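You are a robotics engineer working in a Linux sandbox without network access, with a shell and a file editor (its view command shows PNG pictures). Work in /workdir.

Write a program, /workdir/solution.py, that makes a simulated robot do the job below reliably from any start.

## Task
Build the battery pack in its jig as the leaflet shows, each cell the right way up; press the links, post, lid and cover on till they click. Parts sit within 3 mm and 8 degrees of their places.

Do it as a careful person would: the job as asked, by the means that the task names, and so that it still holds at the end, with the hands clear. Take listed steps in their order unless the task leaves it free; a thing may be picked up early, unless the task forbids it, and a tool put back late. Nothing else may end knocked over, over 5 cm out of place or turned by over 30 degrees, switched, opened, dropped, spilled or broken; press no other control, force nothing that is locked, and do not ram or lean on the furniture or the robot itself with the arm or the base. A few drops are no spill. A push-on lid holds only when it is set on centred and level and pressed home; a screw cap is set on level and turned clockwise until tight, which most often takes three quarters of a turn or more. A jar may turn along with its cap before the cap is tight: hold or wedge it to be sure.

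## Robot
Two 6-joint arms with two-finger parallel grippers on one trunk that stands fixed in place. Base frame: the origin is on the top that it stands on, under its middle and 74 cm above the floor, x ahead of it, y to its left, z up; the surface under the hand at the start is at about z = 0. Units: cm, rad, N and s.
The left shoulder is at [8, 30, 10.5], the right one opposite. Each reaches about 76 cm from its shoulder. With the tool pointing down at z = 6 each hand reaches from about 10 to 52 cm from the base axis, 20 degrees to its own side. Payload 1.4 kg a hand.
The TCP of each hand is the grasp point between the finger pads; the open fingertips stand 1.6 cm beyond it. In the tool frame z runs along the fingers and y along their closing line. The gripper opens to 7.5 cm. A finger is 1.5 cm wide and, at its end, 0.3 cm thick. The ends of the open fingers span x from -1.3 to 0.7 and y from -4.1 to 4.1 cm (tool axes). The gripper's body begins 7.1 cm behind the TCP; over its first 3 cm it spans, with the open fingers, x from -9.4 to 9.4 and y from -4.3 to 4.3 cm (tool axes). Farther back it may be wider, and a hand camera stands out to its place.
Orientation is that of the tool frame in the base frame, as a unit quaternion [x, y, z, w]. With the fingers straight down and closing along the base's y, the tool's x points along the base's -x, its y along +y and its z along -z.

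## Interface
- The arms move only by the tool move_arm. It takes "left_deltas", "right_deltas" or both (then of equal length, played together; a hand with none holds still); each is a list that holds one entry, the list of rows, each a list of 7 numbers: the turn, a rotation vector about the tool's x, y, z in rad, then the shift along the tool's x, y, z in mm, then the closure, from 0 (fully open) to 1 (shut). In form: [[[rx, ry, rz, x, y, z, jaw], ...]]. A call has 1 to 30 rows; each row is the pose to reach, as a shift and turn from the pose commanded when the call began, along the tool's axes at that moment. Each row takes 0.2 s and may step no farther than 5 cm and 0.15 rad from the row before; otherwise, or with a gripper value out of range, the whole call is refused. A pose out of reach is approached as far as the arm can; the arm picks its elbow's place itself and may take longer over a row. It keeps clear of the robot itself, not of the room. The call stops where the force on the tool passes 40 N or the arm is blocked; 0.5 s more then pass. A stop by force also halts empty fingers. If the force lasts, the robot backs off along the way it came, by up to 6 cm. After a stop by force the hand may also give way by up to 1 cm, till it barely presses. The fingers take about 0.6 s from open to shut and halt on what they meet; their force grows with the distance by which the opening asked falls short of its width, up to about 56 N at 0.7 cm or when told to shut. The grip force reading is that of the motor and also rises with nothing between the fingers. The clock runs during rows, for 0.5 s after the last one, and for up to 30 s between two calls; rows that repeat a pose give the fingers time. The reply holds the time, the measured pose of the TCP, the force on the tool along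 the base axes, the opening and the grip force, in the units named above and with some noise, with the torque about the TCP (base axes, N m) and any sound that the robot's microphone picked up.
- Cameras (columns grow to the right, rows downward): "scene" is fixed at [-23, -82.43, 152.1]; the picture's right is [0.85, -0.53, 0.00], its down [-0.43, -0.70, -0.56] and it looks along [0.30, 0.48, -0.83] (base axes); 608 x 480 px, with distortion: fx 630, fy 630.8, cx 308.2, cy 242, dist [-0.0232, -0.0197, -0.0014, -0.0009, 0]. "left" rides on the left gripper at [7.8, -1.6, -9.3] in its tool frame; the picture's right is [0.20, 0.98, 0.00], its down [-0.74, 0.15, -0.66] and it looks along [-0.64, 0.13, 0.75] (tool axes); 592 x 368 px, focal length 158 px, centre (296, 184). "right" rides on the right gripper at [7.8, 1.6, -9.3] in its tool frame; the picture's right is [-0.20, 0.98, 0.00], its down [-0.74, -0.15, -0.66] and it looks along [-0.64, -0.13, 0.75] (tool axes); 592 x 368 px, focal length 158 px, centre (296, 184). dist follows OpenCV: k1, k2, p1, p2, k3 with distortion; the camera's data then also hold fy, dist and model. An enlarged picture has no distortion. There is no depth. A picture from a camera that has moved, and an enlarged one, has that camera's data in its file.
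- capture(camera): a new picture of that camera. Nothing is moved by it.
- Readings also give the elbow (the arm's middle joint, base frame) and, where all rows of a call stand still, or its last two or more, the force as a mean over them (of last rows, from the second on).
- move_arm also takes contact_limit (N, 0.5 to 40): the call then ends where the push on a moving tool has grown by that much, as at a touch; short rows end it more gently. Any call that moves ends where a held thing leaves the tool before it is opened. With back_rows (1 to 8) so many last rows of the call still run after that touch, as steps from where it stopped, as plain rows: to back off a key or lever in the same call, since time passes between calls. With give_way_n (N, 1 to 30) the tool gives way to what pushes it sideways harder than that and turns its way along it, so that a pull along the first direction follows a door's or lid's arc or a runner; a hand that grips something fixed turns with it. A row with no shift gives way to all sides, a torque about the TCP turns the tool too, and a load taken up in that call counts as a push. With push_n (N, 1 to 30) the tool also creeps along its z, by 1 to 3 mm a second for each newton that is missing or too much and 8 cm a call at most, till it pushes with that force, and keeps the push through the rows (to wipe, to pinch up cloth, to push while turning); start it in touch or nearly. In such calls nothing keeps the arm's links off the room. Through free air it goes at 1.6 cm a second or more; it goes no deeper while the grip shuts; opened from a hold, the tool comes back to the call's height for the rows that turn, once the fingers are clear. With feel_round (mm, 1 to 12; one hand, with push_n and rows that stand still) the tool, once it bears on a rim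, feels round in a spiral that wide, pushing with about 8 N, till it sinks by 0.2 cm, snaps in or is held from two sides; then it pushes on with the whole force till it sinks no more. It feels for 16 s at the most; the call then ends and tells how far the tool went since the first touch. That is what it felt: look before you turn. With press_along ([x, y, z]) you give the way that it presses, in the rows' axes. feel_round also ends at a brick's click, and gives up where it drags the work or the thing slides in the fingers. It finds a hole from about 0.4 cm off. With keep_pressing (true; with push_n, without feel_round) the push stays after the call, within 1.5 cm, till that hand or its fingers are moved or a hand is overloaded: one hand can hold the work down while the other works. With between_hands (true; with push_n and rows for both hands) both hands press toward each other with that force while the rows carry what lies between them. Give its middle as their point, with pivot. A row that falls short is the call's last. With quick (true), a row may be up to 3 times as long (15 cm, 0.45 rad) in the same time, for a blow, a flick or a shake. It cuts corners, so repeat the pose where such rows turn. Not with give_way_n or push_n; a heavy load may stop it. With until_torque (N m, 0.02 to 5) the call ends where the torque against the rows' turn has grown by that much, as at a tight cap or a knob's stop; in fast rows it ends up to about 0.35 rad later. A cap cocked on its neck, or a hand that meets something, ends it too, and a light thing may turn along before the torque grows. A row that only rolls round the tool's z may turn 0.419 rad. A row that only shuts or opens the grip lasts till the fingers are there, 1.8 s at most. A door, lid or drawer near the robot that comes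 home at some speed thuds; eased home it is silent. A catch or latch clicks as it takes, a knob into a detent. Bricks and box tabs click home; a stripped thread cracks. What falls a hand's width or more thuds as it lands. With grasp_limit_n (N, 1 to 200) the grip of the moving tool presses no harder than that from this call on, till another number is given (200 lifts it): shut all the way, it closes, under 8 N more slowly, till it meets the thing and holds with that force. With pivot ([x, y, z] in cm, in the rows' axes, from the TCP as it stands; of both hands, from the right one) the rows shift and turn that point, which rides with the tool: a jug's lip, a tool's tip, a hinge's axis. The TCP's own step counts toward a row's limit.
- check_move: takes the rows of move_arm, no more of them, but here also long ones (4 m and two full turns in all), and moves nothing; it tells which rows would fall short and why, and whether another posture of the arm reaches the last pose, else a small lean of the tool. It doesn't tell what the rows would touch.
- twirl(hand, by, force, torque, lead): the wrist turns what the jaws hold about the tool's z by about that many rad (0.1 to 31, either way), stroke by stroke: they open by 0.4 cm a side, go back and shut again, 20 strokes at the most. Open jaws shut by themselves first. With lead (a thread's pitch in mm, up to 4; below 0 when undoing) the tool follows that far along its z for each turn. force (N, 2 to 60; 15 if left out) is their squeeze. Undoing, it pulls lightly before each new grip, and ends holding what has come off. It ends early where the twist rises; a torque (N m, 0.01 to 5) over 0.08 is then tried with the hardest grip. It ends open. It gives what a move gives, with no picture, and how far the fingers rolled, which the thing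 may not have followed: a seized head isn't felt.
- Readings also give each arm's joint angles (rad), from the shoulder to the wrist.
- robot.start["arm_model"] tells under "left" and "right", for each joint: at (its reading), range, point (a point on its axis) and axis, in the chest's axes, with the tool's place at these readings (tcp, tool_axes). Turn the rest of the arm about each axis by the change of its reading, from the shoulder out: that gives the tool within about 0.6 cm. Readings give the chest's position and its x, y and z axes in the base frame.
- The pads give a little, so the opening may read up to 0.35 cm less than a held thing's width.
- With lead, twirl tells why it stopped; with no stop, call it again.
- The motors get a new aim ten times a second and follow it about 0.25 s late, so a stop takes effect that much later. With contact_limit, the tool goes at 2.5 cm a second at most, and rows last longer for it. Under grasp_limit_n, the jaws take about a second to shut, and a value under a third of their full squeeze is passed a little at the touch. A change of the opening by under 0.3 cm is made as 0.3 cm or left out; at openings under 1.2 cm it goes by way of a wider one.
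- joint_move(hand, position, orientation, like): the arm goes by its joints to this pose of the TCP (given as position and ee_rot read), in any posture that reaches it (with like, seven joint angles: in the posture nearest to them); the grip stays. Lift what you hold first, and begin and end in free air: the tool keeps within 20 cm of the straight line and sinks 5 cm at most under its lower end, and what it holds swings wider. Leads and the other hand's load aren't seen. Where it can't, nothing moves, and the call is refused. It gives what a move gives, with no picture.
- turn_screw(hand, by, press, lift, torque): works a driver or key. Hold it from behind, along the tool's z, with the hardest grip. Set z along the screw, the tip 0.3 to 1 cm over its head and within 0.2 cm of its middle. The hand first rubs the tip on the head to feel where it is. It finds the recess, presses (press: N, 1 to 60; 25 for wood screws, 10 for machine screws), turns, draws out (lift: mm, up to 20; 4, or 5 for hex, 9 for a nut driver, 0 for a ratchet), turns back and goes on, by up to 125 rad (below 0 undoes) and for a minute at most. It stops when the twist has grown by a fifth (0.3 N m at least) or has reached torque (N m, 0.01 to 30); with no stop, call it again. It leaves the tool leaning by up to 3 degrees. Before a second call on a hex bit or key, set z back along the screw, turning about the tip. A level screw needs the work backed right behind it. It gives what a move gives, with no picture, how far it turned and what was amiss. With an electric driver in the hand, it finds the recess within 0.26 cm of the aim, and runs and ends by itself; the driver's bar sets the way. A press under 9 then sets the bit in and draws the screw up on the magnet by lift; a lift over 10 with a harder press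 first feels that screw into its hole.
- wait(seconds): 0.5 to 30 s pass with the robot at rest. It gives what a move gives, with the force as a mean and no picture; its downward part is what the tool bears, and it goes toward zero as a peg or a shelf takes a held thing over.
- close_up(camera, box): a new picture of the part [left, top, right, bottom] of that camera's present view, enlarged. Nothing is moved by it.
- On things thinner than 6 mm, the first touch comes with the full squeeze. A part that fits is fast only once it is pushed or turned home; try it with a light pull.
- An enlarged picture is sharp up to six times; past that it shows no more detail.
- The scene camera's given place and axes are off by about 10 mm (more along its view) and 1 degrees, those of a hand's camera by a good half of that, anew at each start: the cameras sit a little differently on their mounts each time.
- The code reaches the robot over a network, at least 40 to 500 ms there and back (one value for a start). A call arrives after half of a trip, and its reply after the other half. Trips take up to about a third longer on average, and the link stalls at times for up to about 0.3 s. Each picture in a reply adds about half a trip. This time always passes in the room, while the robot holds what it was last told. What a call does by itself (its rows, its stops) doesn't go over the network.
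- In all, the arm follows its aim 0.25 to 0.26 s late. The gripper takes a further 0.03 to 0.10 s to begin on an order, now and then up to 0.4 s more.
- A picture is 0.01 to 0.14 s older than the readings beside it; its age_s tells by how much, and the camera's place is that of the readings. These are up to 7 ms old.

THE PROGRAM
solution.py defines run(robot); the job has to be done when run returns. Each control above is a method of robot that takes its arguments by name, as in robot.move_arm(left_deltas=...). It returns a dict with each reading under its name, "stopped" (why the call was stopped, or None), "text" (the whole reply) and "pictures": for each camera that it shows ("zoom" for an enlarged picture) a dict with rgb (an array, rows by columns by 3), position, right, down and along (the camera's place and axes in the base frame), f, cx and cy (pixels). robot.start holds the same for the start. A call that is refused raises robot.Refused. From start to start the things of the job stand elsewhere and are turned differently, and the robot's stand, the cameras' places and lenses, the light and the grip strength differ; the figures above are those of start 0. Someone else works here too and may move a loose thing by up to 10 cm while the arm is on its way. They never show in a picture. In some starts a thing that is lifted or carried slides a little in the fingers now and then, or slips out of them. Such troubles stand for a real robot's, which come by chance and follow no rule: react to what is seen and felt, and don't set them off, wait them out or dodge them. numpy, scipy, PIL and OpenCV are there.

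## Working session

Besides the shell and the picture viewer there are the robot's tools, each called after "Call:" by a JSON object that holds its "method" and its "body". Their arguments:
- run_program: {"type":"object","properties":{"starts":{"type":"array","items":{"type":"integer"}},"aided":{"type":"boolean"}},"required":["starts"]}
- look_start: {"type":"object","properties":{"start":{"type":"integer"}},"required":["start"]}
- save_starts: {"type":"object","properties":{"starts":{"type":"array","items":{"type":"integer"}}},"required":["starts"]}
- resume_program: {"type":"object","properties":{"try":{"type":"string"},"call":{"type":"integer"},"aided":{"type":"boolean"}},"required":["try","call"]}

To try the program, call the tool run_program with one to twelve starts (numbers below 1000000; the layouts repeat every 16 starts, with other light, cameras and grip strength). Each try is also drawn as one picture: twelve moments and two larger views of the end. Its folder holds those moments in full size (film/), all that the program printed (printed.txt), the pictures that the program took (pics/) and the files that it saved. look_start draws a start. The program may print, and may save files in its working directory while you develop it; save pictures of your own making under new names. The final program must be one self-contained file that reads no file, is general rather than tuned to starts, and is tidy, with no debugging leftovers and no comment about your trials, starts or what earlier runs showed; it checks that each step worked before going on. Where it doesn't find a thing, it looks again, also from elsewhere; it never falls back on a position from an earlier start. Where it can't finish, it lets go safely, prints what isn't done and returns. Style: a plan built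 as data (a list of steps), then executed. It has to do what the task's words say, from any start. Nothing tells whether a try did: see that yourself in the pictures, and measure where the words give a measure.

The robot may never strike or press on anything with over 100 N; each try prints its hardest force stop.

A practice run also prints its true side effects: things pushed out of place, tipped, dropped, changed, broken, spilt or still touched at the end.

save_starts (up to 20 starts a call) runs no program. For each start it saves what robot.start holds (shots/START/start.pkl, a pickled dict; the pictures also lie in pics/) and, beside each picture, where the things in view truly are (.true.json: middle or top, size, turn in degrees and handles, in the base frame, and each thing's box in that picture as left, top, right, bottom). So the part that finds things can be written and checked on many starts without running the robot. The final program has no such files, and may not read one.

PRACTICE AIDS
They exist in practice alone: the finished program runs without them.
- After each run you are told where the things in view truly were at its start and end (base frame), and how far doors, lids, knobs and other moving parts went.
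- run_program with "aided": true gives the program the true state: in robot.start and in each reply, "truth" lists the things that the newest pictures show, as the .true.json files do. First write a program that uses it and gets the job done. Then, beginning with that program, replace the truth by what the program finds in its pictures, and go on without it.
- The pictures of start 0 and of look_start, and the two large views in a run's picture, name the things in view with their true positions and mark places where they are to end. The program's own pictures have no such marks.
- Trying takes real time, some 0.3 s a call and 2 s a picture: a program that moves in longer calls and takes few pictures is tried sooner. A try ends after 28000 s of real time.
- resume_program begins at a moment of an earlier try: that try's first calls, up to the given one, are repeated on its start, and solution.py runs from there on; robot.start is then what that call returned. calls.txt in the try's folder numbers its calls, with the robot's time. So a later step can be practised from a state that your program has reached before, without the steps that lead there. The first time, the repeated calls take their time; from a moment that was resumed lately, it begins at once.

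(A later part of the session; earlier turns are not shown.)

View /workdir/runs/051_start1697/film.png

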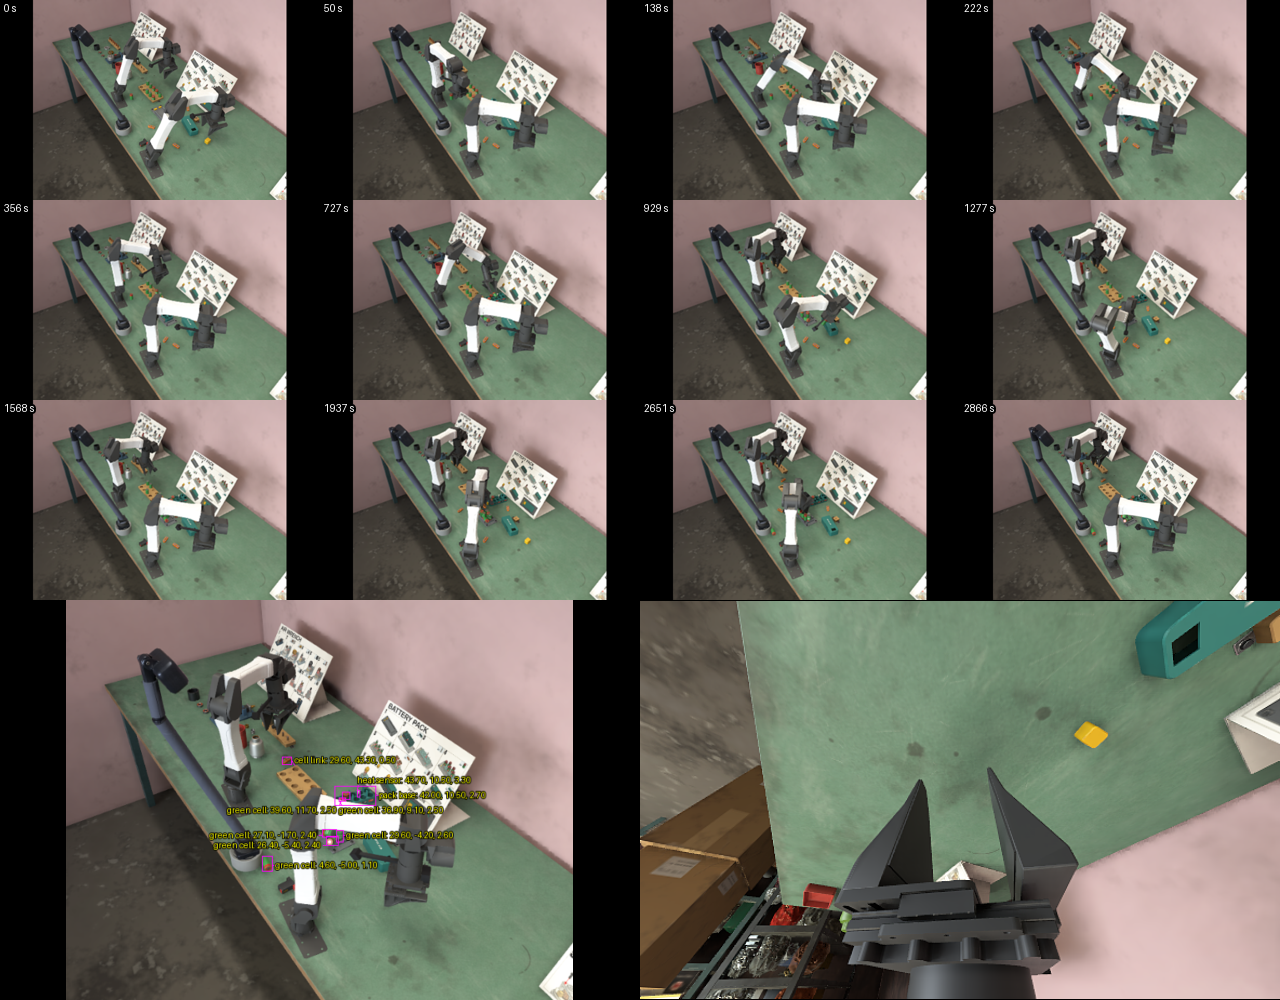

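```bash
cd /workdir; ls runs | tail -15; grep -n "ACCOMPLISH" runs/051_start1697/out.txt | head -40; wc -l src/*.py
```

```text
050_start1681
050_start1684
050_start1687
051_start1682
051_start1683
051_start1685
051_start1686
051_start1688
051_start1689
051_start1692
051_start1693
051_start1697
051_start1699
051_start1700
051_start1703
275:ACCOMPLISH base into the jig ============================== cpu 18.9/69
304:ACCOMPLISH heat sensor into its hole ============================== cpu 3.6/73
339:ACCOMPLISH plus-up cell 1 ============================== cpu 6.2/79
380:ACCOMPLISH plus-up cell 2 ============================== cpu 7.7/87
484:ACCOMPLISH plus-up cell 3 ============================== cpu 48.2/135
692:ACCOMPLISH plus-up cell 4 ============================== cpu 116.4/252
1184:ACCOMPLISH plus-up cell 5 ============================== cpu 100.4/352
1219:ACCOMPLISH minus-up cell 1 ============================== cpu 13.7/366
1253:ACCOMPLISH minus-up cell 2 ============================== cpu 13.0/379
1289:ACCOMPLISH minus-up cell 3 ============================== cpu 13.5/392
1348:ACCOMPLISH minus-up cell 4 ============================== cpu 46.6/439
1380:ACCOMPLISH minus-up cell 5 ============================== cpu 3.7/443
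   149 src/a_geometry.py
   137 src/b_shapes.py
   198 src/c_parts.py
   196 src/d_vision.py
   239 src/e_arm.py
   375 src/f_sight.py
   123 src/g_ground.py
   239 src/h_planner.py
   375 src/i_skills.py
    34 src/j_plan.py
  2065 total
```

```bash
cd /workdir; sed -n 375,500p runs/051_start1697/out.txt | cut -c1-220
```

```text
  P l t348.7 n5 [28.33  4.78  8.31] off [1.73 0.05 0.53] w F [ 2. -2. -1.] g2.82 
  P l t349.5 n1 [28.43  4.73 11.22] off [ 0.93 -0.49 -0.32] w F [-2.  0. -2.] g2.82 
  M 216 l base e0.87 p0.65 OK (27.70 1.73 0.37 y-77.5 t0.1) step [ 0.18 -0.05  0.25 -0.98  0.96 -0.  ]
  M 217 l cell e0.87 p0.79 OK (28.30 4.55 0.66 y-77.7 t0.2) step [-0.12  0.02  0.01 -0.07 -0.17 -0.11]
INSPECT plus-up cell 2 cpu 0.4/87
ACCOMPLISH plus-up cell 2 ============================== cpu 7.7/87
NEXT_MOVE left cell (30.67 23.67 0.30 y-0.4 t0.1) w2.2 tool [30.47 23.67  4.98] tilt 12  drop 0.00 final False cpu 1.3/88
  P l t352.3 n1 [28.37  4.63 11.25] off [-0.87 -0.84 -5.83] c F [ 0. -1. -1.] g2.82 
  P l t356.1 n15 [30.49 23.59 12.07] off [ 0.17 -0.72  0.93] w F [ 3. -1.  1.] g2.82 
  P l t357.1 n1 [30.43 23.76 12.15] off [ 0.14 -0.3  -0.67] c F [ 0. -0. -0.] g3.72 
  M 218 l rack e0.97 p0.94 OK (27.16 27.22 0.03 y102.5 t0.3) step [-0.08 -0.04  0.06  0.43 -0.52  0.01]
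  M 219 l cell e0.88 p0.65 OK (30.68 23.65 0.24 y-0.4 t0.2) step [ 0.05  0.13 -0.01  0.09 -0.16 -0.57]
VIEW missing  cpu 0.9/89
  M 220 l cell e0.88 p0.66 OK (30.68 23.65 0.25 y-0.4 t0.2) step [ 0.04  0.11 -0.01  0.22  0.03 -0.41]
  P l t359.7 n2 [30.33 23.68  7.81] off [-1.41  0.39 -1.57] w F [-1. -0.  1.] g3.72 
  P l t361.5 n4 [30.36 23.58  4.86] off [-1.09 -0.6  -1.05] w F [ 0. -0.  1.] g3.72 
  P l t362.5 n1 [30.41 23.58  4.82] off [2.17 0.4  4.18] c F [1. 1. 2.] g2.10 
  P l t364.1 n5 [30.39 23.65  7.83] off [-0.21  0.68  0.13] w F [-0. -0. -3.] g2.10 
  M 221 l cell e0.82 p0.74 OK (30.75 23.65 3.27 y-0.3 t0.4) step [-0.28  0.1  -0.01  0.64 -0.18 -0.25]
NEXT_MOVE left cell (30.75 23.65 3.27 y-0.3 t0.3) w2.2 tool [26.23  1.66  7.03] tilt 12 (26.36 1.35 0.68 y-77.7 t0.0) drop 1.80 final True cpu 0.2/90
  P l t369.7 n21 [26.31  1.68 11.28] off [0.83 0.23 0.28] w F [ 2. -3.  0.] g2.07 
  M 222 l base e0.86 p0.54 OK (27.46 1.54 0.38 y-77.9 t0.3) step [-0.21 -0.11 -0.2   0.56 -1.81  0.01]
  M 223 l cell e0.71 p0.66 OK (26.48 1.54 5.68 y-67.3 t1.9) step [ -0.77  -1.74   0.03  -1.23  -0.78 -10.45]
NEXT_MOVE left cell (26.47 1.56 5.71 y-67.3 t1.9) w2.2 tool [26.34  1.36  6.24] tilt 10 (26.34 1.35 0.68 y-77.7 t0.1) drop 0.00 final True cpu 0.4/92
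TEXT t: 373.0 / left_position: [27.49, 2.92, 14.0] / left_ee_rot: [0.561, 0.824, -0.049, 0.058] / left_ft_force: [0.7, -0.1, -0.4] / left_torque: [0.03, 0.02, 0.01] / left_finger_gap: 0.0 / left_grip_force: 37.4 / left_j
  P l t373.0 n7 [26.46  1.65 13.94] off [ 1.26  2.94 16.83] w F [ 1. -0. -0.] g0.00 stopped in row 2 (left hand): the held thing left the tool; the commanded pose is now the measured one
RECOVER 3
  P l t373.9 n1 [26.46  1.65 13.93] off [ 0.   0.  -0.1] c F [-1.  0. -0.] g0.00 
  P r t374.7 n1 [ 26.92 -41.64  17.08] off [-1.04  0.87 -1.14] c F [-1. -0. -1.] g1.35 
  P r t375.7 n1 [ 26.92 -41.65  17.09] off [-1.12  0.75 -1.04] c F [-2.  1. -2.] g0.00 
  P l t381.8 n26 [21.48 42.2  17.39] off [-0.78 -0.16  2.38] w F [2. 0. 1.] g0.00 
  P r t387.4 n23 [24.48 -3.84 14.76] off [ 3.78  0.78 -0.82] w F [-1. -2. -3.] g0.00 
  M 224 r rack e0.87 p0.86 OK (27.10 27.18 0.06 y102.5 t0.2) step [ 0.01 -0.05  0.    0.23  0.12  0.24]
  M 225 r sensor stand e0.82 p0.74 OK (45.54 -9.86 -0.00 y102.7 t0.0) step [ 0.02 -0.01 -0.03 -0.18  0.17 -0.02]
  M 226 r cell e0.35 p0.54 askew -- (26.31 1.63 5.06 y-21.8 t71.5) step [-1.83  1.92 -0.    0.63  1.03  1.51]
  M 227 r cell e0.46 p0.51 askew -- (26.44 1.36 5.01 y-14.4 t68.4) step [ 6.84  3.25  0.   -1.17  2.03  1.96]
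  M 228 r cell e0.67 p0.89 askew OK (28.13 3.67 0.20 y0.3 t80.2) step [ 2.8  -2.67 -0.   -1.63  3.15  0.41]
  M 229 r cell e0.68 p0.80 askew OK (28.16 3.58 0.17 y4.0 t81.5) step [ 3.6  -1.27  0.   -0.33  0.85  0.17]
  M 230 r cell e0.21 p0.47 askew -- (26.05 1.68 5.34 y-26.9 t87.1) step [ 0.28  2.77  0.   -0.36  1.35 -0.15]
  M 231 r cell e0.27 p0.46 askew -- (26.03 1.68 5.33 y-28.2 t83.9) step [-1.32  3.21 -0.   -0.06  0.09 -0.22]
VIEW missing cell cpu 3.3/96
  P r t396.4 n23 [ 26.74 -41.81  17.12] off [-2.48 -0.61  0.96] w F [ 1. -1.  3.] g0.00 
  P l t401.8 n23 [23.3   2.46 14.59] off [-1.19 -0.37 -1.08] w F [-1.  2. -2.] g0.00 
  M 232 l cell e0.91 p0.66 askew OK (25.66 1.41 5.00 y11.0 t102.4) step [ -2.34  -0.68  -0.01 -10.76   6.06   6.73]
  M 233 l cell e0.92 p0.66 askew OK (25.69 1.40 4.95 y11.0 t102.3) step [ 0.04  0.13 -0.01 -0.42  0.22  0.3 ]
  M 234 l cell e0.67 p0.69 askew OK (26.13 1.09 4.15 y12.2 t99.4) step [ 2.92  1.97  0.01  4.85 -3.27 -3.58]
  M 235 l cell e0.90 p0.67 askew OK (25.71 1.38 4.90 y11.0 t102.1) step [-1.15 -2.77  0.02  6.85 -3.7  -4.68]
  M 236 l cell e0.90 p0.66 askew OK (25.70 1.38 4.91 y11.1 t102.1) step [ -7.02 -13.24   0.01   5.31  -2.77  -0.89]
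  M 237 l cell e0.92 p0.66 askew OK (25.69 1.39 4.94 y11.0 t102.3) step [-0.04 -0.13 -0.01  0.27 -0.14 -0.18]
VIEW missing  cpu 2.2/99
NEXT_MOVE right cell (25.68 1.40 4.95 y11.0 t102.3) w2.2 tool [25.99  1.3   5.76] tilt 20  drop 0.00 final False cpu 13.4/113
  P l t423.4 n23 [21.31 42.2  17.34] off [-2.78  0.44  1.81] w F [2. 2. 2.] g0.00 
  P r t428.7 n22 [25.82  1.22 12.68] off [-1.62 -0.8  -0.78] w F [-1. -1. -1.] g0.00 
  P r t429.7 n1 [25.8   1.33 12.72] off [-1.62 -2.09  2.65] c F [-1. -2. -1.] g3.69 
  M 238 r rack e0.98 p0.93 OK (27.22 27.25 0.19 y102.5 t0.4) step [-0.19 -0.15 -0.03  0.58 -1.19  1.57]
VIEW missing  cpu 1.3/115
  M 239 r cell e0.88 p0.76 askew OK (25.78 1.33 4.93 y11.1 t102.0) step [ 0.07  0.25 -0.02 -0.04  0.85  0.81]
  P r t432.7 n2 [26.22  0.85  8.94] off [0.64 1.14 2.46] w F [1. 3. 1.] g3.69 
  P r t435.1 n6 [25.98  1.3   5.66] off [-0.94  0.64 -0.82] w F [ 0. -0.  1.] g3.69 
  P r t440.6 n1 [26.    1.43  5.8 ] off [1.51 2.48 7.47] c F [1. 0. 3.] g2.46 
  P r t442.2 n5 [26.1   0.69  7.9 ] off [ 1.   -7.37 -8.98] w F [ 0. -1. -4.] g2.34 
  M 240 r cell e0.86 p0.52 OK (25.97 0.70 7.02 y10.9 t98.8) step [-0.5  -3.4  -0.04  0.33 -1.19  0.96]
NEXT_MOVE right cell (25.95 0.70 7.04 y10.9 t98.9) w2.2 tool [40.4  10.4   2.02] tilt 27 (40.50 10.36 1.12 y90.0 t90.0) drop 0.00 final False cpu 12.5/128
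  P r t461.1 n25 [40.29 10.74  5.78] off [-1.09  3.42  7.6 ] w F [-0. -1.  2.] g2.34 
  M 241 r cell e0.84 p0.00 -- (40.43 10.78 4.88 y89.2 t89.7) step [ 0.49  0.64  0.    0.31 -0.05  0.47]
  P r t463.1 n6 [40.35 10.64  5.7 ] off [-0.41  2.91 30.51] w F [-3. -2.  6.] g2.34 
  P r t468.1 n22 [40.53 11.57  5.39] off [ 1.39 12.22 35.92] w F [-3. -4. 12.] g2.34 
  P r t470.3 n8 [40.57 11.76  5.61] off [0.37 1.93 2.22] c F [1. 2. 5.] g2.34 
  P r t471.3 n1 [40.54 11.7   5.19] off [ 0.04  1.35 -1.98] c F [-0. -0.  1.] g2.82 
  P r t472.9 n5 [40.81 11.81  6.67] off [  2.75   1.06 -15.26] w F [-4. -3. -1.] g2.82 
NEXT_MOVE left cell (11.26 43.72 0.00 y4.4 t0.1) w2.2 tool [11.22 43.32  4.62] tilt 24  drop 0.00 final False cpu 1.4/130
  P r t483.6 n39 [ 27.09 -41.57  16.86] off [ 4.38  1.36 -3.07] c F [ 1. -1.  0.] g2.82 
  P l t487.2 n14 [11.13 43.27 11.75] off [-0.92 -0.44  1.32] w F [ 1. -0.  2.] g0.00 
  P l t488.4 n1 [11.14 43.26 11.75] off [ 1.04 -0.47  0.3 ] c F [0. 0. 1.] g3.69 
VIEW missing  cpu 0.2/131
  M 242 l cell e0.84 p0.88 OK (11.38 43.82 0.02 y4.3 t0.3) step [-0.26  0.04 -0.05  1.25  0.97  0.19]
  M 243 l cell e0.22 p0.20 -- (11.59 41.31 1.11 y94.9 t90.0) step [-6.06  0.02 -0.03  0.06 -3.39 -0.51]
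  M 244 l cell e0.09 p0.06 -- (10.15 42.19 1.18 y57.3 t89.8) step [-4.29 -0.21  0.04 -0.57  0.37  6.35]
  P l t490.9 n2 [11.31 43.36  7.42] off [-0.09 -0.8  -2.06] w F [-0.  1.  1.] g3.69 
  P l t492.7 n4 [11.29 43.5   4.84] off [-0.34  0.61  2.19] w F [1. 1. 1.] g3.69 
  P l t493.9 n1 [11.27 43.51  4.84] off [ 0.79 -0.19  0.58] c F [-1. -2.  1.] g2.10 
  P l t495.5 n5 [11.33 43.46  7.73] off [ 0.57 -0.55 -1.08] w F [-1.  1. -2.] g2.10 
  M 245 l cell e0.83 p0.86 OK (11.37 43.84 2.98 y84.9 t0.1) step [ 0.12 -0.11  0.02  0.69  0.16  0.86]
NEXT_MOVE left cell (11.37 43.84 2.99 y84.9 t0.1) w2.2 tool [26.12  1.68  5.42] tilt 24 (26.34 1.35 0.68 y-77.7 t0.1) drop 0.00 final True cpu 0.2/132
  P l t505.6 n40 [25.73  1.78 11.17] off [-2.23  1.47  3.53] c F [ 1. -1.  2.] g2.10 
  M 246 l base e0.18 p-0.92 -- (27.30 1.59 0.35 y-77.7 t0.4) step [-0.34  0.05  0.01 -0.35 -3.09 -0.27]
  M 247 l jig e0.75 p0.91 OK (27.62 1.54 0.01 y-77.6 t0.2) step [-0.1  -0.03 -0.04  0.48 -0.17  0.4 ]
  M 248 l cell e0.83 p0.84 OK (25.89 1.51 6.38 y-58.1 t0.9) step [-0.09 -0.01  0.01  0.12 -0.14 -0.09]
  P l t508.2 n1 [25.96  1.83 10.67] off [-1.62  1.33 -2.85] w F [ 0. -0.  1.] g2.10 
  P l t509.0 n1 [26.08  1.84 10.74] off [-0.47  1.46 -2.07] w F [-1. -2. -1.] g2.10 
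  P l t509.8 n1 [26.13  1.69 10.91] off [ 0.11 -0.06 -0.39] w F [ 1.  0. -2.] g2.10 
  P l t510.8 n2 [26.12  1.67 10.16] off [-0.03 -0.32  0.52] w F [-2.  2. -0.] g2.10 
  P l t511.8 n2 [26.15  1.63  9.54] off [ 0.22 -0.63  1.75] w F [-0.  1.  1.] g2.10 
  P l t512.8 n2 [26.14  1.6   8.93] off [ 0.13 -1.02  1.87] w F [ 0. -1.  2.] g2.10 
  P l t513.8 n2 [26.1   1.53  8.34] off [-0.2  -1.67  2.19] w F [0. 1. 1.] g2.10 
  P l t515.2 n4 [26.17  1.64  7.73] off [ 0.43 -0.53  1.89] w F [-1. -0.  2.] g2.10 
  P l t516.2 n2 [26.13  1.57  7.12] off [ 0.02 -1.29  1.88] w F [0. 0. 0.] g2.10 
  P l t517.6 n4 [26.27  1.66  6.34] off [ 1.44 -0.4   0.14] w F [ 1. -2.  0.] g2.10 
  P l t519.0 n4 [26.13  1.62  5.68] off [ 0.01 -0.81  1.45] w F [ 1. -1.  1.] g2.10 
  P l t519.8 n1 [26.26  1.66  5.5 ] off [ 1.36 -0.38  2.08] w F [0. 0. 1.] g2.10 
EASE cell 0.08 in
  P l t520.6 n1 [26.22  1.63  5.53] off [-0.39 -0.33  0.31] c F [ 1.  0. -1.] g2.10 
  P l t521.6 n1 [26.2   1.59  5.54] off [-0.59 -0.66  0.4 ] c F [ 0. -0. -1.] g2.82 
  P l t523.2 n5 [26.48  1.42  9.01] off [ 2.77 -1.72  4.69] w F [-0.  0. -2.] g2.82 
  P l t524.0 n1 [26.54  1.3  11.77] off [ 0.62 -1.24  3.47] w F [-1.  0. -2.] g2.82 
  M 249 l base e0.20 p-0.98 -- (27.42 1.56 0.43 y-77.5 t0.2) step [-0.1  -0.1   0.12  0.29 -1.98  0.55]
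  M 250 l jig e0.77 p0.86 OK (27.72 1.64 -0.05 y-77.5 t0.3) step [-0.11 -0.04  0.13 -0.29  1.05 -0.14]
  M 251 l cell e0.86 p0.88 OK (26.34 1.30 0.37 y-77.7 t0.5) step [-0.41  0.15  0.    0.48 -0.01 -2.99]
INSPECT plus-up cell 3 cpu 1.0/135
ACCOMPLISH plus-up cell 3 ============================== cpu 48.2/135
NEXT_MOVE right cell (12.48 25.69 -0.00 y-14.2 t0.1) w2.2 tool [12.88 25.15  4.44] tilt 42  drop 0.00 final False cpu 0.5/136
  P r t526.8 n1 [ 27.01 -41.57  16.82] off [ 2.69  0.36 -2.46] c F [ 1. -0. -0.] g2.82 
  P l t532.6 n25 [21.61 42.   17.35] off [ 0.28 -0.64  1.88] w F [-1.  0. -3.] g2.82 
  P r t542.9 n44 [12.56 25.06 11.27] off [-0.66 -1.02  7.15] c F [ 0. -0.  2.] g2.82 
  P r t543.9 n1 [12.54 25.06 11.28] off [ 1.06 -0.49  8.24] c F [-1. -2. -0.] g3.72 
VIEW missing  cpu 0.2/137
  M 252 r cell e0.80 p0.89 OK (12.44 25.82 0.19 y-14.2 t0.3) step [ 0.2   0.19 -0.04 -0.73  1.15  1.97]
  M 253 r cell e0.16 p0.29 -- (13.29 23.47 1.15 y110.1 t89.9) step [-5.55 -0.07 -0.04 -0.31 -3.9  -0.22]
  M 254 r cell e0.18 p0.31 -- (13.80 23.57 1.16 y121.2 t89.9) step [12.15 -0.13  0.02 -0.39  4.03  0.11]
  P r t546.8 n2 [12.93 25.11  7.18] off [ 0.77 -0.92 -2.71] w F [ 2. 10.  2.] g3.72 
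  P r t547.9 n4 [12.82 25.11  6.41] off [-0.28 -0.88 19.66] w F [0. 3. 0.] g3.72 stopped in row 2 (right hand): TOUCH's line, as far along as t
  P r t549.1 n2 [12.72 25.28  5.06] off [-1.25  0.75  6.08] w F [1. 4. 1.] g3.72 
  P r t549.9 n1 [13.01 25.28  4.61] off [1.62 0.8  1.63] w F [1. 1. 1.] g3.72 
  P r t550.7 n1 [12.83 25.17  4.44] off [-0.18 -0.29 -0.07] w F [-3. -8. -1.] g3.72 
  P r t551.7 n1 [12.7  25.26  4.6 ] off [1.44 0.61 6.58] c F [-1. -5. -0.] g2.10 
  P r t553.4 n5 [12.82 25.11  7.21] off [ 1.24 -1.53 -3.83] w F [-2. -9. -3.] g2.10 
```

```bash
cd /workdir; cat src/f_sight.py
```

```text
# ---------------------------------------------------------------- finding and measuring

VIEW = np.array([592, 368])
POCKET_FLOOR = 0.3
# How a fallen thing may be tilted out of a rest, and how high its lowest point may lie.
TILTS = np.r_[[EYE], spin(X, [-0.4, 0.4]), spin(Y, [-0.4, 0.4])]
PERCHES = np.array([0.3, 1.5, 4.0])


@dataclass
class Sighting:
    """One fit of a thing to a picture, what the filter needs to learn from it, and the guess that it began with."""
    pose: np.ndarray
    edges: float
    paint: float
    evidence: tuple
    guess: np.ndarray
    askew: bool

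    @property
    def merit(self):
        return self.edges + 0.5 * self.paint - 0.08 * self.askew

    @property
    def good(self):
        return self.edges > 0.62 and self.paint > -0.1 and self.merit > 0.85


def best_of(sightings):
    return max(sightings, key=lambda sighting: sighting.merit, default=None)


def alike(kind, first, second, turn=0.3, way=0.8):
    steps = offset(first @ kind.twins, second)
    return bool(((length(steps[:, :3]) < turn) & (length(steps[:, 3:]) < way)).any())


def in_line(kind, poses, perches, eye, spot):
    """Poses shifted till a thing's middle is on the line from the eye to a spot, and its lowest point on a perch."""
    centred = shift(*-carry(poses, kind.shape.middle[None])[:, 0].T) @ poses
    heights = perches - carry(centred, kind.shape.corners)[..., Z].min(1, keepdims=True)
    middles = eye + (spot - eye) * (heights[..., None] - eye[Z]) / (spot - eye)[Z]
    return (shift(*middles.T) @ centred).reshape(-1, 4, 4)


class Sight:
    """What is known about the bench, and the ways of looking that keep it up to date."""

    def __init__(self, robot):
        self.robot = robot
        self.arms = [Arm(robot, side) for side in SIDES]
        self.things = [Thing(kind) for kind in KINDS for _ in range(kind.count)]
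        self.belief = Belief(self.arms, self.things)
        self.at_work = False

    def all(self, kind):
        return [thing for thing in self.things if thing.kind is kind]

    def one(self, kind):
        return self.all(kind)[0]

    def known(self):
        return [thing for thing in self.things if thing.pose is not None]

    def missing(self, kind):
        return [thing for thing in self.all(kind) if thing.pose is None]

    def placed(self, arm, things):
        back = inverse(arm.eye())
        return [(thing.shape, back @ thing.place()) for thing in things]

    def others(self, arm, thing):
        return self.placed(arm, [other for other in self.known() if other is not thing])

    def picture(self, arm, around=None, bare=False):
        """A picture of the arm's camera, enlarged around some points of the table if they are given."""
        self.belief.forget_play(arm)
        if around is None:
            data = self.robot.capture(camera=arm.side)["pictures"][arm.side]
        else:
            points = carry(inverse(arm.eye()), around)
            pixels = np.clip(158.1 * points[:, :2] / np.maximum(points[:, 2:], 2) + VIEW / 2, 0, VIEW)
            half = VIEW / 2 * np.clip(((np.ptp(pixels, axis=0) + 12) / VIEW).max() * 1.1, 1 / 6, 1)
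            middle = np.clip((pixels.min(0) + pixels.max(0)) / 2, half, VIEW - half)
            frame = [int(round(edge)) for edge in (*(middle - half), *(middle + half))]
            data = self.robot.close_up(camera=arm.side, box=frame)["pictures"]["zoom"]
        picture = Picture(data, arm.balance, arm.table)
        if not bare:
            solids = finger_solids(arm.gap, -6.9) + [GRIPPER_BODY]
            picture.covered = picture.mask([(solids, inverse(arm.mount()))], 1 + picture.focal / 200)
        return picture

    def close_picture(self, arm, thing, margin):
        corners = carry(thing.place(), thing.shape.corners)
        return self.picture(arm, (corners[:, None] + margin * grid([-1, 1], [-1, 1], [0])).reshape(-1, 3))

    def calibrate(self, arm):
        """Learns the camera's colours from the grey gripper and the table, and its place from the fingers;
        tells whether they showed clearly."""
        arm.open_to(FULL_GAP)
        tint = tints(self.robot.capture(camera=arm.side)["pictures"][arm.side]["rgb"])
        grey, table = (np.median(part.reshape(-1, 3), 0) for part in (tint[320:360, 270:320], tint[:150]))
        arm.balance, arm.table = np.r_[grey[:2], table[2]], (table - grey)[:2]
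        fingers = Thing(Kind("fingers", Shape(*finger_solids(arm.gap))))
        fingers.pose, fingers.holder = EYE, arm
        picture = self.picture(arm, carry(arm.place(), grid([0], [-6, 6], [2.5, -2])), bare=True)
        expected, _, spread = self.belief.expect(arm, fingers)
        starts = expected @ shift(z=np.linspace(-2, 2, 15))
        sideways = np.tile(np.diag([0, 0, 0, 0.55, 0.55, 0]), (len(starts), 1, 1))
        starts = picture.climb(fingers.shape, starts, sideways)[0]
        fits = [picture.fit(fingers.shape, start, expected, spread) for start in starts]
        sighting = self.measure(arm, picture, fingers, [], max(fits, key=lambda fit: fit[2])[0])
        if sighting.edges > 0.7:
            self.belief.learn(*sighting.evidence)
        return sighting.edges > 0.7

    def measure(self, arm, picture, thing, others=None, hint=None):
        """Fits a thing to a picture, from a hint, from where it is expected, or from where its paint matches."""
        shape, sightings = thing.shape, []
        others = self.others(arm, thing) if others is None else others
        expected, slopes, spread = self.belief.expect(arm, thing)
        chosen = picture.unhidden(shape, expected, shape.spots, others, itself=False)
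        for attempt in range(3):
            start = expected if hint is None else hint
            if attempt != (hint is None and picture.blur(shape, expected, spread) > 3):
                start = picture.climb(shape, expected[None], np.linalg.cholesky(spread)[None], chosen)[0][0]
            pose, information, edges = picture.fit(shape, start, expected, spread, others)
            match, whole = picture.paint_match(shape, pose, picture.unhidden(shape, pose, shape.spots, others))
            step = offset(expected, pose)
            likely = step @ np.linalg.solve(spread, step) < 45
            sightings.append(Sighting(pose, edges * likely, match / max(whole, 1), (slopes, spread, step, information),
                                      thing.pose, thing.askew))
            best = best_of(sightings)
            if best.edges > 0.8 or (attempt and best.paint < 0):
                break
        return best

    def look(self, arm, thing, picture=None, edges=1.0):
        """Measures a thing that should be about where it is thought to be; tells whether it is.
        Of a thing that is sure to be there, that share of its edges will do, whatever its paint."""
        if picture is None:
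            picture = self.close_picture(arm, thing, np.sqrt(np.trace(self.belief.expect(arm, thing)[2][3:, 3:])))
        sighting = self.measure(arm, picture, thing)
        seen = sighting.good or sighting.edges > edges
        if seen:
            self.belief.learn(*sighting.evidence)
        return seen

    def refit(self, arm, thing, pose, doubts):
        """Measures a thing that is sure to be near a pose, allowing it more and more likely turns and shifts."""
        thing.pose, tried = pose, []
        picture = self.close_picture(arm, thing, 0.7)
        for number, (turns, shifts) in enumerate(doubts):
            self.unsure(thing, pose, turns, shifts)
            sighting = self.measure(arm, picture, thing)
            tried.append((sighting.merit - 0.06 * number, number, sighting))
            if sighting.good or sighting.edges > 0.7:
                break
        _, number, sighting = max(tried)
        self.unsure(thing, pose, *doubts[number])
        if sighting.edges > 0.45:
            self.belief.learn(*sighting.evidence)
        return sighting

    def in_view(self, arm, picture, thing):
        """The share of the thing's near side that the picture can show, and how well its paint matches there."""
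        shape, pose = thing.shape, inverse(arm.eye()) @ thing.place()
        spots = carry(pose, shape.spots)
        front = (spots * (shape.normals @ pose[:3, :3].T)).sum(1) < 0
        pixels = picture.project(spots)
        shown = front & picture.inside(pixels) & ~picture.covered[picture.index(pixels)] & (spots[:, 2] > 1)
        shown[shown] = picture.unhidden(shape, pose, shape.spots[shown], self.others(arm, thing), itself=False)
        match, whole = picture.paint_match(shape, pose, shown)
        return shown.sum() / front.sum(), match / max(whole, 1)

    def tied(self, arm):
        """Whether the arm knows where it stands among the things found so far."""
        return min((np.trace(self.belief.expect(arm, thing)[2][3:, 3:]) for thing in self.known()), default=0) < 0.7

    def pockets(self, kind):
        """The floors of the pockets in which such things can stand."""
        floors = [np.zeros((0, 3))]
        for wanted, owner, places in ((CELL, RACK, POCKETS), (CELL, BASE, HOLES), (SENSOR, STAND, [(0, 0)])):
            holder = self.one(owner)
            if kind is wanted and holder.pose is not None and not holder.loose:
                floors.append(carry(holder.place(), np.array([[x, y, POCKET_FLOOR] for x, y in places])))
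        return np.concatenate(floors)

    def buried(self, kind, pose):
        """Whether a thing at this pose would reach into the table or, outside of pockets, into a known thing."""
        spots = carry(pose, kind.shape.spots)
        inside = spots[:, Z] < -0.4
        for other in self.known():
            own = carry(inverse(other.place()), spots)
            inside |= np.any([solid.contains(own, -0.25) for solid in other.shape.solids], 0)
        beside = (length(spots[:, None, :2] - self.pockets(kind)[:, :2]) > 1.5).all(1)
        return (inside & beside).mean() > 0.03

    def guesses(self, arm, picture, kind, starts, turns, shifts):
        """The likeliest poses near these for a thing not yet known, going by paint alone. Its likely turns
        are about the table's axes; its likely shifts are the columns of a matrix."""
        eye, shape, some = arm.eye(), kind.shape, slice(None, None, 2)
        starts = starts[np.argsort(-picture.paint_match(shape, inverse(eye) @ starts, some)[0])[:36]]
        steps, back = np.zeros((len(starts), 6, 6)), np.swapaxes(starts[:, :3, :3], 1, 2)
        steps[:, :3, :3], steps[:, 3:, 3:] = back * turns, back @ shifts
        steps[:, 3:, :3] = np.cross(shape.middle, steps[:, :3, :3], axisb=1, axisc=1)
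        poses, matches = picture.climb(shape, inverse(eye) @ starts, steps, some, 24, 7)
        shares = matches / np.maximum(picture.paint_match(shape, poses, some)[1], 1)
        found = []
        for index in np.argsort(-shares * np.abs(matches) ** 0.5):
            pose = eye @ poses[index]
            if shares[index] > 0.1 and len(found) < 3 and not any(alike(kind, pose, other) for other in found):
                found += [] if self.taken(arm, kind, pose) or self.buried(kind, pose) else [pose]
        return found

    def resting_guesses(self, arm, picture, kind, spot):
        """Guesses for a thing that stands in a pocket or rests on the table."""
        pockets = [pocket for pocket in self.pockets(kind) if length(pocket[:2] - spot[:2]) < 1.5]
        if pockets:
            starts, slack = shift(*pockets[0]) @ kind.rests[:-1], 0.15
        else:
            starts, slack = shift(*spot[:2]) @ kind.lies, 0.5 + 0.1 * kind.shape.radius
        return self.guesses(arm, picture, kind, starts, (0, 0, 0.25), np.diag([slack, slack, 0]))

    def fallen_guesses(self, arm, picture, kind, spot):
        """Guesses for a thing that has fallen over on the table, on the line of sight to a spot."""
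        starts, slack = in_line(kind, kind.falls, np.zeros(1), arm.eye()[:3, 3], spot), 0.5 + 0.1 * kind.shape.radius
        return self.guesses(arm, picture, kind, starts, (0, 0, 0.25), np.diag([slack, slack, 0]))

    def askew_guesses(self, arm, picture, kind, spot):
        """Guesses for a thing that lies tilted or raised somewhere on the line of sight to a spot."""
        eye = arm.eye()[:3, 3]
        sight, slack = unit(spot - eye), 0.3 + 0.1 * kind.shape.radius
        starts = in_line(kind, (TILTS[:, None] @ np.r_[kind.lies, kind.falls]).reshape(-1, 4, 4), PERCHES, eye, spot)
        fellows = [thing for thing in self.known() if thing.kind is kind]
        picture = picture.without([(shape.solids, pose) for shape, pose in self.placed(arm, fellows)])
        shifts = slack * np.eye(3) + (1 - slack / 2) * np.outer(sight, sight)
        return self.guesses(arm, picture, kind, starts, (0.22,) * 3, shifts)

    def taken(self, arm, kind, pose):
        """Whether a known thing could be the one that the arm sees at this pose."""
        for other in self.known():
            if other.kind is kind:
                away = carry(inverse(other.place()) @ pose, kind.shape.middle[None])[0] - kind.shape.middle
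                if away @ np.linalg.solve(self.belief.expect(arm, other)[2][3:, 3:] + 0.25 * np.eye(3), away) < 10:
                    return True
        return False

    def unsure(self, thing, pose, turns, shifts):
        """Gives a thing a pose, with likely errors along its holder's axes."""
        spread = doubt(pose, turns, shifts)
        if thing.kind.round:
            spread[Z] = spread[:, Z] = 0
        thing.pose = pose
        self.belief.restart(thing, spread)

    def lay(self, thing, pose, askew=False):
        """Takes a thing to be loose, and about at this pose.
        A round one that lies askew is rolled till its y is level."""
        thing.holder, thing.askew = None, askew
        if askew:
            roll = math.atan2(pose[Z, Y], pose[Z, X]) * thing.kind.round
            self.unsure(thing, pose @ spin(Z, roll), (0.12,) * 3, (0.5,) * 3)
        else:
            self.unsure(thing, pose, (0.004, 0.004, 0.12), (0.5, 0.5, 0.03))

    def try_out(self, arm, picture, thing, guess, askew, hint=None):
        """Measures a missing thing as if it were known to be about at this pose."""
        self.lay(thing, guess, askew)
        sighting = self.measure(arm, picture, thing, hint=hint)
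        sighting.edges *= self.in_view(arm, picture, thing)[0] > 0.45
        thing.pose = None
        if askew and self.buried(thing.kind, arm.eye() @ sighting.pose):
            sighting.edges = 0
        return sighting

    def half_turned(self, arm, picture, thing, sighting, axis):
        """The same sighting with the thing turned by half about one of its axes."""
        turn = shift(z=thing.shape.middle[Z]) @ spin(axis, PI) @ shift(z=-thing.shape.middle[Z])
        return self.try_out(arm, picture, thing, sighting.guess @ turn, sighting.askew, sighting.pose @ turn)

    def right_way_up(self, arm, picture, thing, sighting):
        """The best of a box's half turns, which share their outline. The top has more marks that could be
        missed; the cover's mouth shows by being darker than its rim."""
        def bonus(pose):
            rim, inside = picture.tint[..., 2][picture.index(picture.project(carry(pose, COVER_MOUTH)))]
            return 0.07 if inverse(pose)[Z, 3] > 0 else 0.7 * np.mean(rim - inside) * (thing.kind is COVER)
        tried = [sighting] + [self.half_turned(arm, picture, thing, sighting, axis) for axis in (X, Y, Z)]
        return max(tried, key=lambda one: one.merit + bonus(one.pose))

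    def identify(self, arm, picture, thing, spot, anyhow, hunch=None):
        """Tries to make out a missing thing about a spot, if need be lying anyhow; tells whether it did.
        A sharp outline where it was last seen (the hunch) outweighs odd colours. A thing whose ends
        differ has to fit clearly better one way round than the other."""
        kind = thing.kind
        tried = [] if hunch is None else [self.try_out(arm, picture, thing, hunch, thing.askew)]
        if tried and tried[0].edges > 0.8:
            tried[0].paint = max(tried[0].paint, 0.3)
        for guess in self.resting_guesses(arm, picture, kind, spot):
            if not any(alike(kind, guess, one.guess) and not one.askew for one in tried):
                tried.append(self.try_out(arm, picture, thing, guess, False))
        if anyhow and len(kind.falls) and not any(one.merit > 1.1 and one.guess is hunch for one in tried):
            tried += [self.try_out(arm, picture, thing, guess, False)
                      for guess in self.fallen_guesses(arm, picture, kind, spot)]
        if anyhow and not any(one.merit > 1.1 for one in tried):
            for guess in self.askew_guesses(arm, picture, kind, spot):
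                rough = self.try_out(arm, picture, thing, guess, True)
                tried += [rough, self.try_out(arm, picture, thing, arm.eye() @ rough.pose, True)]
        best = max((one for one in tried if one.good), default=None, key=lambda one: (
            one.merit + 0.1 * (one.guess is hunch) - 0.15 * (kind.fallen(one.guess) and not thing.tumbled)))
        if best and (kind.fallen(best.guess) or (thing.tumbled and len(kind.falls))):
            best, hunch, thing.tumbled = self.right_way_up(arm, picture, thing, best), None, True
        familiar = best and hunch is not None and alike(kind, hunch, best.guess)
        if best and len(kind.twins) == 1 and not (familiar or kind.fallen(best.guess)):
            turned = self.half_turned(arm, picture, thing, best, Z)
            best = best_of([best, turned]) if abs(best.merit - turned.merit) > 0.05 else None
        if best and best.good and not self.taken(arm, kind, arm.eye() @ best.pose):
            self.lay(thing, best.guess, best.askew)
            self.belief.learn(*best.evidence)
        return thing.pose is not None

    def blobs(self, arm, picture, kind, paints):
        """Points on the table for each patch of these paints that could be such a thing and that
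        no known thing explains, nearest first."""
        plain_paint = kind.paint in ("steel", "black", "shiny")
        alike_things = [thing for thing in self.known() if plain_paint or set(paints) & set(thing.shape.paints)]
        grow = 1 + picture.focal / 100
        explained = picture.mask([(shape.solids, pose) for shape, pose in self.placed(arm, alike_things)], grow)
        ground = (picture.off_table < 3) | (picture.score("wood") > 0) | picture.mask(
            [(shape.solids, pose) for shape, pose in self.placed(arm, self.known())], grow)
        mask = np.uint8(np.any([picture.score(paint) > 0 for paint in paints], 0) & ~explained & ~picture.covered)
        _, labels, stats, _ = cv2.connectedComponentsWithStats(cv2.morphologyEx(mask, cv2.MORPH_CLOSE, disc(1)))
        eye, found = arm.eye(), []
        for label in np.flatnonzero(stats[1:, cv2.CC_STAT_AREA] > picture.focal ** 2 / 2500) + 1:
            patch = np.uint8(labels == label)
            rays = picture.rays(np.argwhere(patch)[:, ::-1]) @ eye[:3, :3].T
            if (unit(rays)[:, Z] > -0.3).any():
                continue
            depths = (kind.shape.middle[Z] * 1.3 - eye[Z, 3]) / rays[:, Z]
            points = eye[:3, 3] + rays * depths[:, None]
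            size = ((depths / picture.focal) ** 2 / length(rays)).sum() / (kind.shape.spot_area * len(kind.shape.spots))
            rim = (cv2.dilate(patch, disc(grow + 3)) > cv2.dilate(patch, disc(grow))) & ~picture.covered
            on_table = ground[rim].sum() > rim.sum() * (0.6 if kind is SENSOR else 0.35)
            if 0.05 < size < (2 if kind is CELL else 0.7) and on_table and length(points.mean(0) - eye[:3, 3]) < 56:
                found.append(points)
        return sorted(found, key=lambda points: length(points.mean(0) - eye[:3, 3]))

    def find_all(self, arm, picture, kind):
        """Makes out the missing things of a kind that a close picture shows."""
        eye = arm.eye()
        for pocket in sorted(self.pockets(kind), key=lambda point: length(point - eye[:3, 3])):
            shown = picture.inside(picture.project(carry(inverse(eye), pocket + kind.shape.corners))).all()
            if shown and self.missing(kind) and not self.taken(arm, kind, shift(*pocket)):
                self.identify(arm, picture, self.missing(kind)[0], pocket, False)
        for points in self.blobs(arm, picture, kind, kind.clues):
            in_pocket = length(self.pockets(kind)[:, :2] - points.mean(0)[:2]).min(initial=9) < 2
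            if self.missing(kind) and (self.at_work or not (in_pocket or kind is SENSOR)):
                self.identify(arm, picture, self.missing(kind)[0], points.mean(0), self.at_work)

    def discover(self, arm, picture):
        """Takes a close look at whatever in a whole picture could be a missing thing."""
        for kind in KINDS:
            spots = []
            for _ in range(6):
                blobs = self.blobs(arm, picture, kind, kind.clues) if self.missing(kind) else []
                blobs = [points for points in blobs if all(length(points.mean(0) - spot) > 2 for spot in spots)]
                if not blobs:
                    break
                spots.append(blobs[0].mean(0))
                margin = grid([-1, 1], [-1, 1], [-1, 1]) * (1.2 + 0.1 * kind.shape.radius)
                close = self.picture(arm, (blobs[0][:, None] + margin).reshape(-1, 3))
                for wanted in (kind, CELL, SENSOR)[:3 if kind in (RACK, STAND) else 1]:
                    self.find_all(arm, close, wanted)
```

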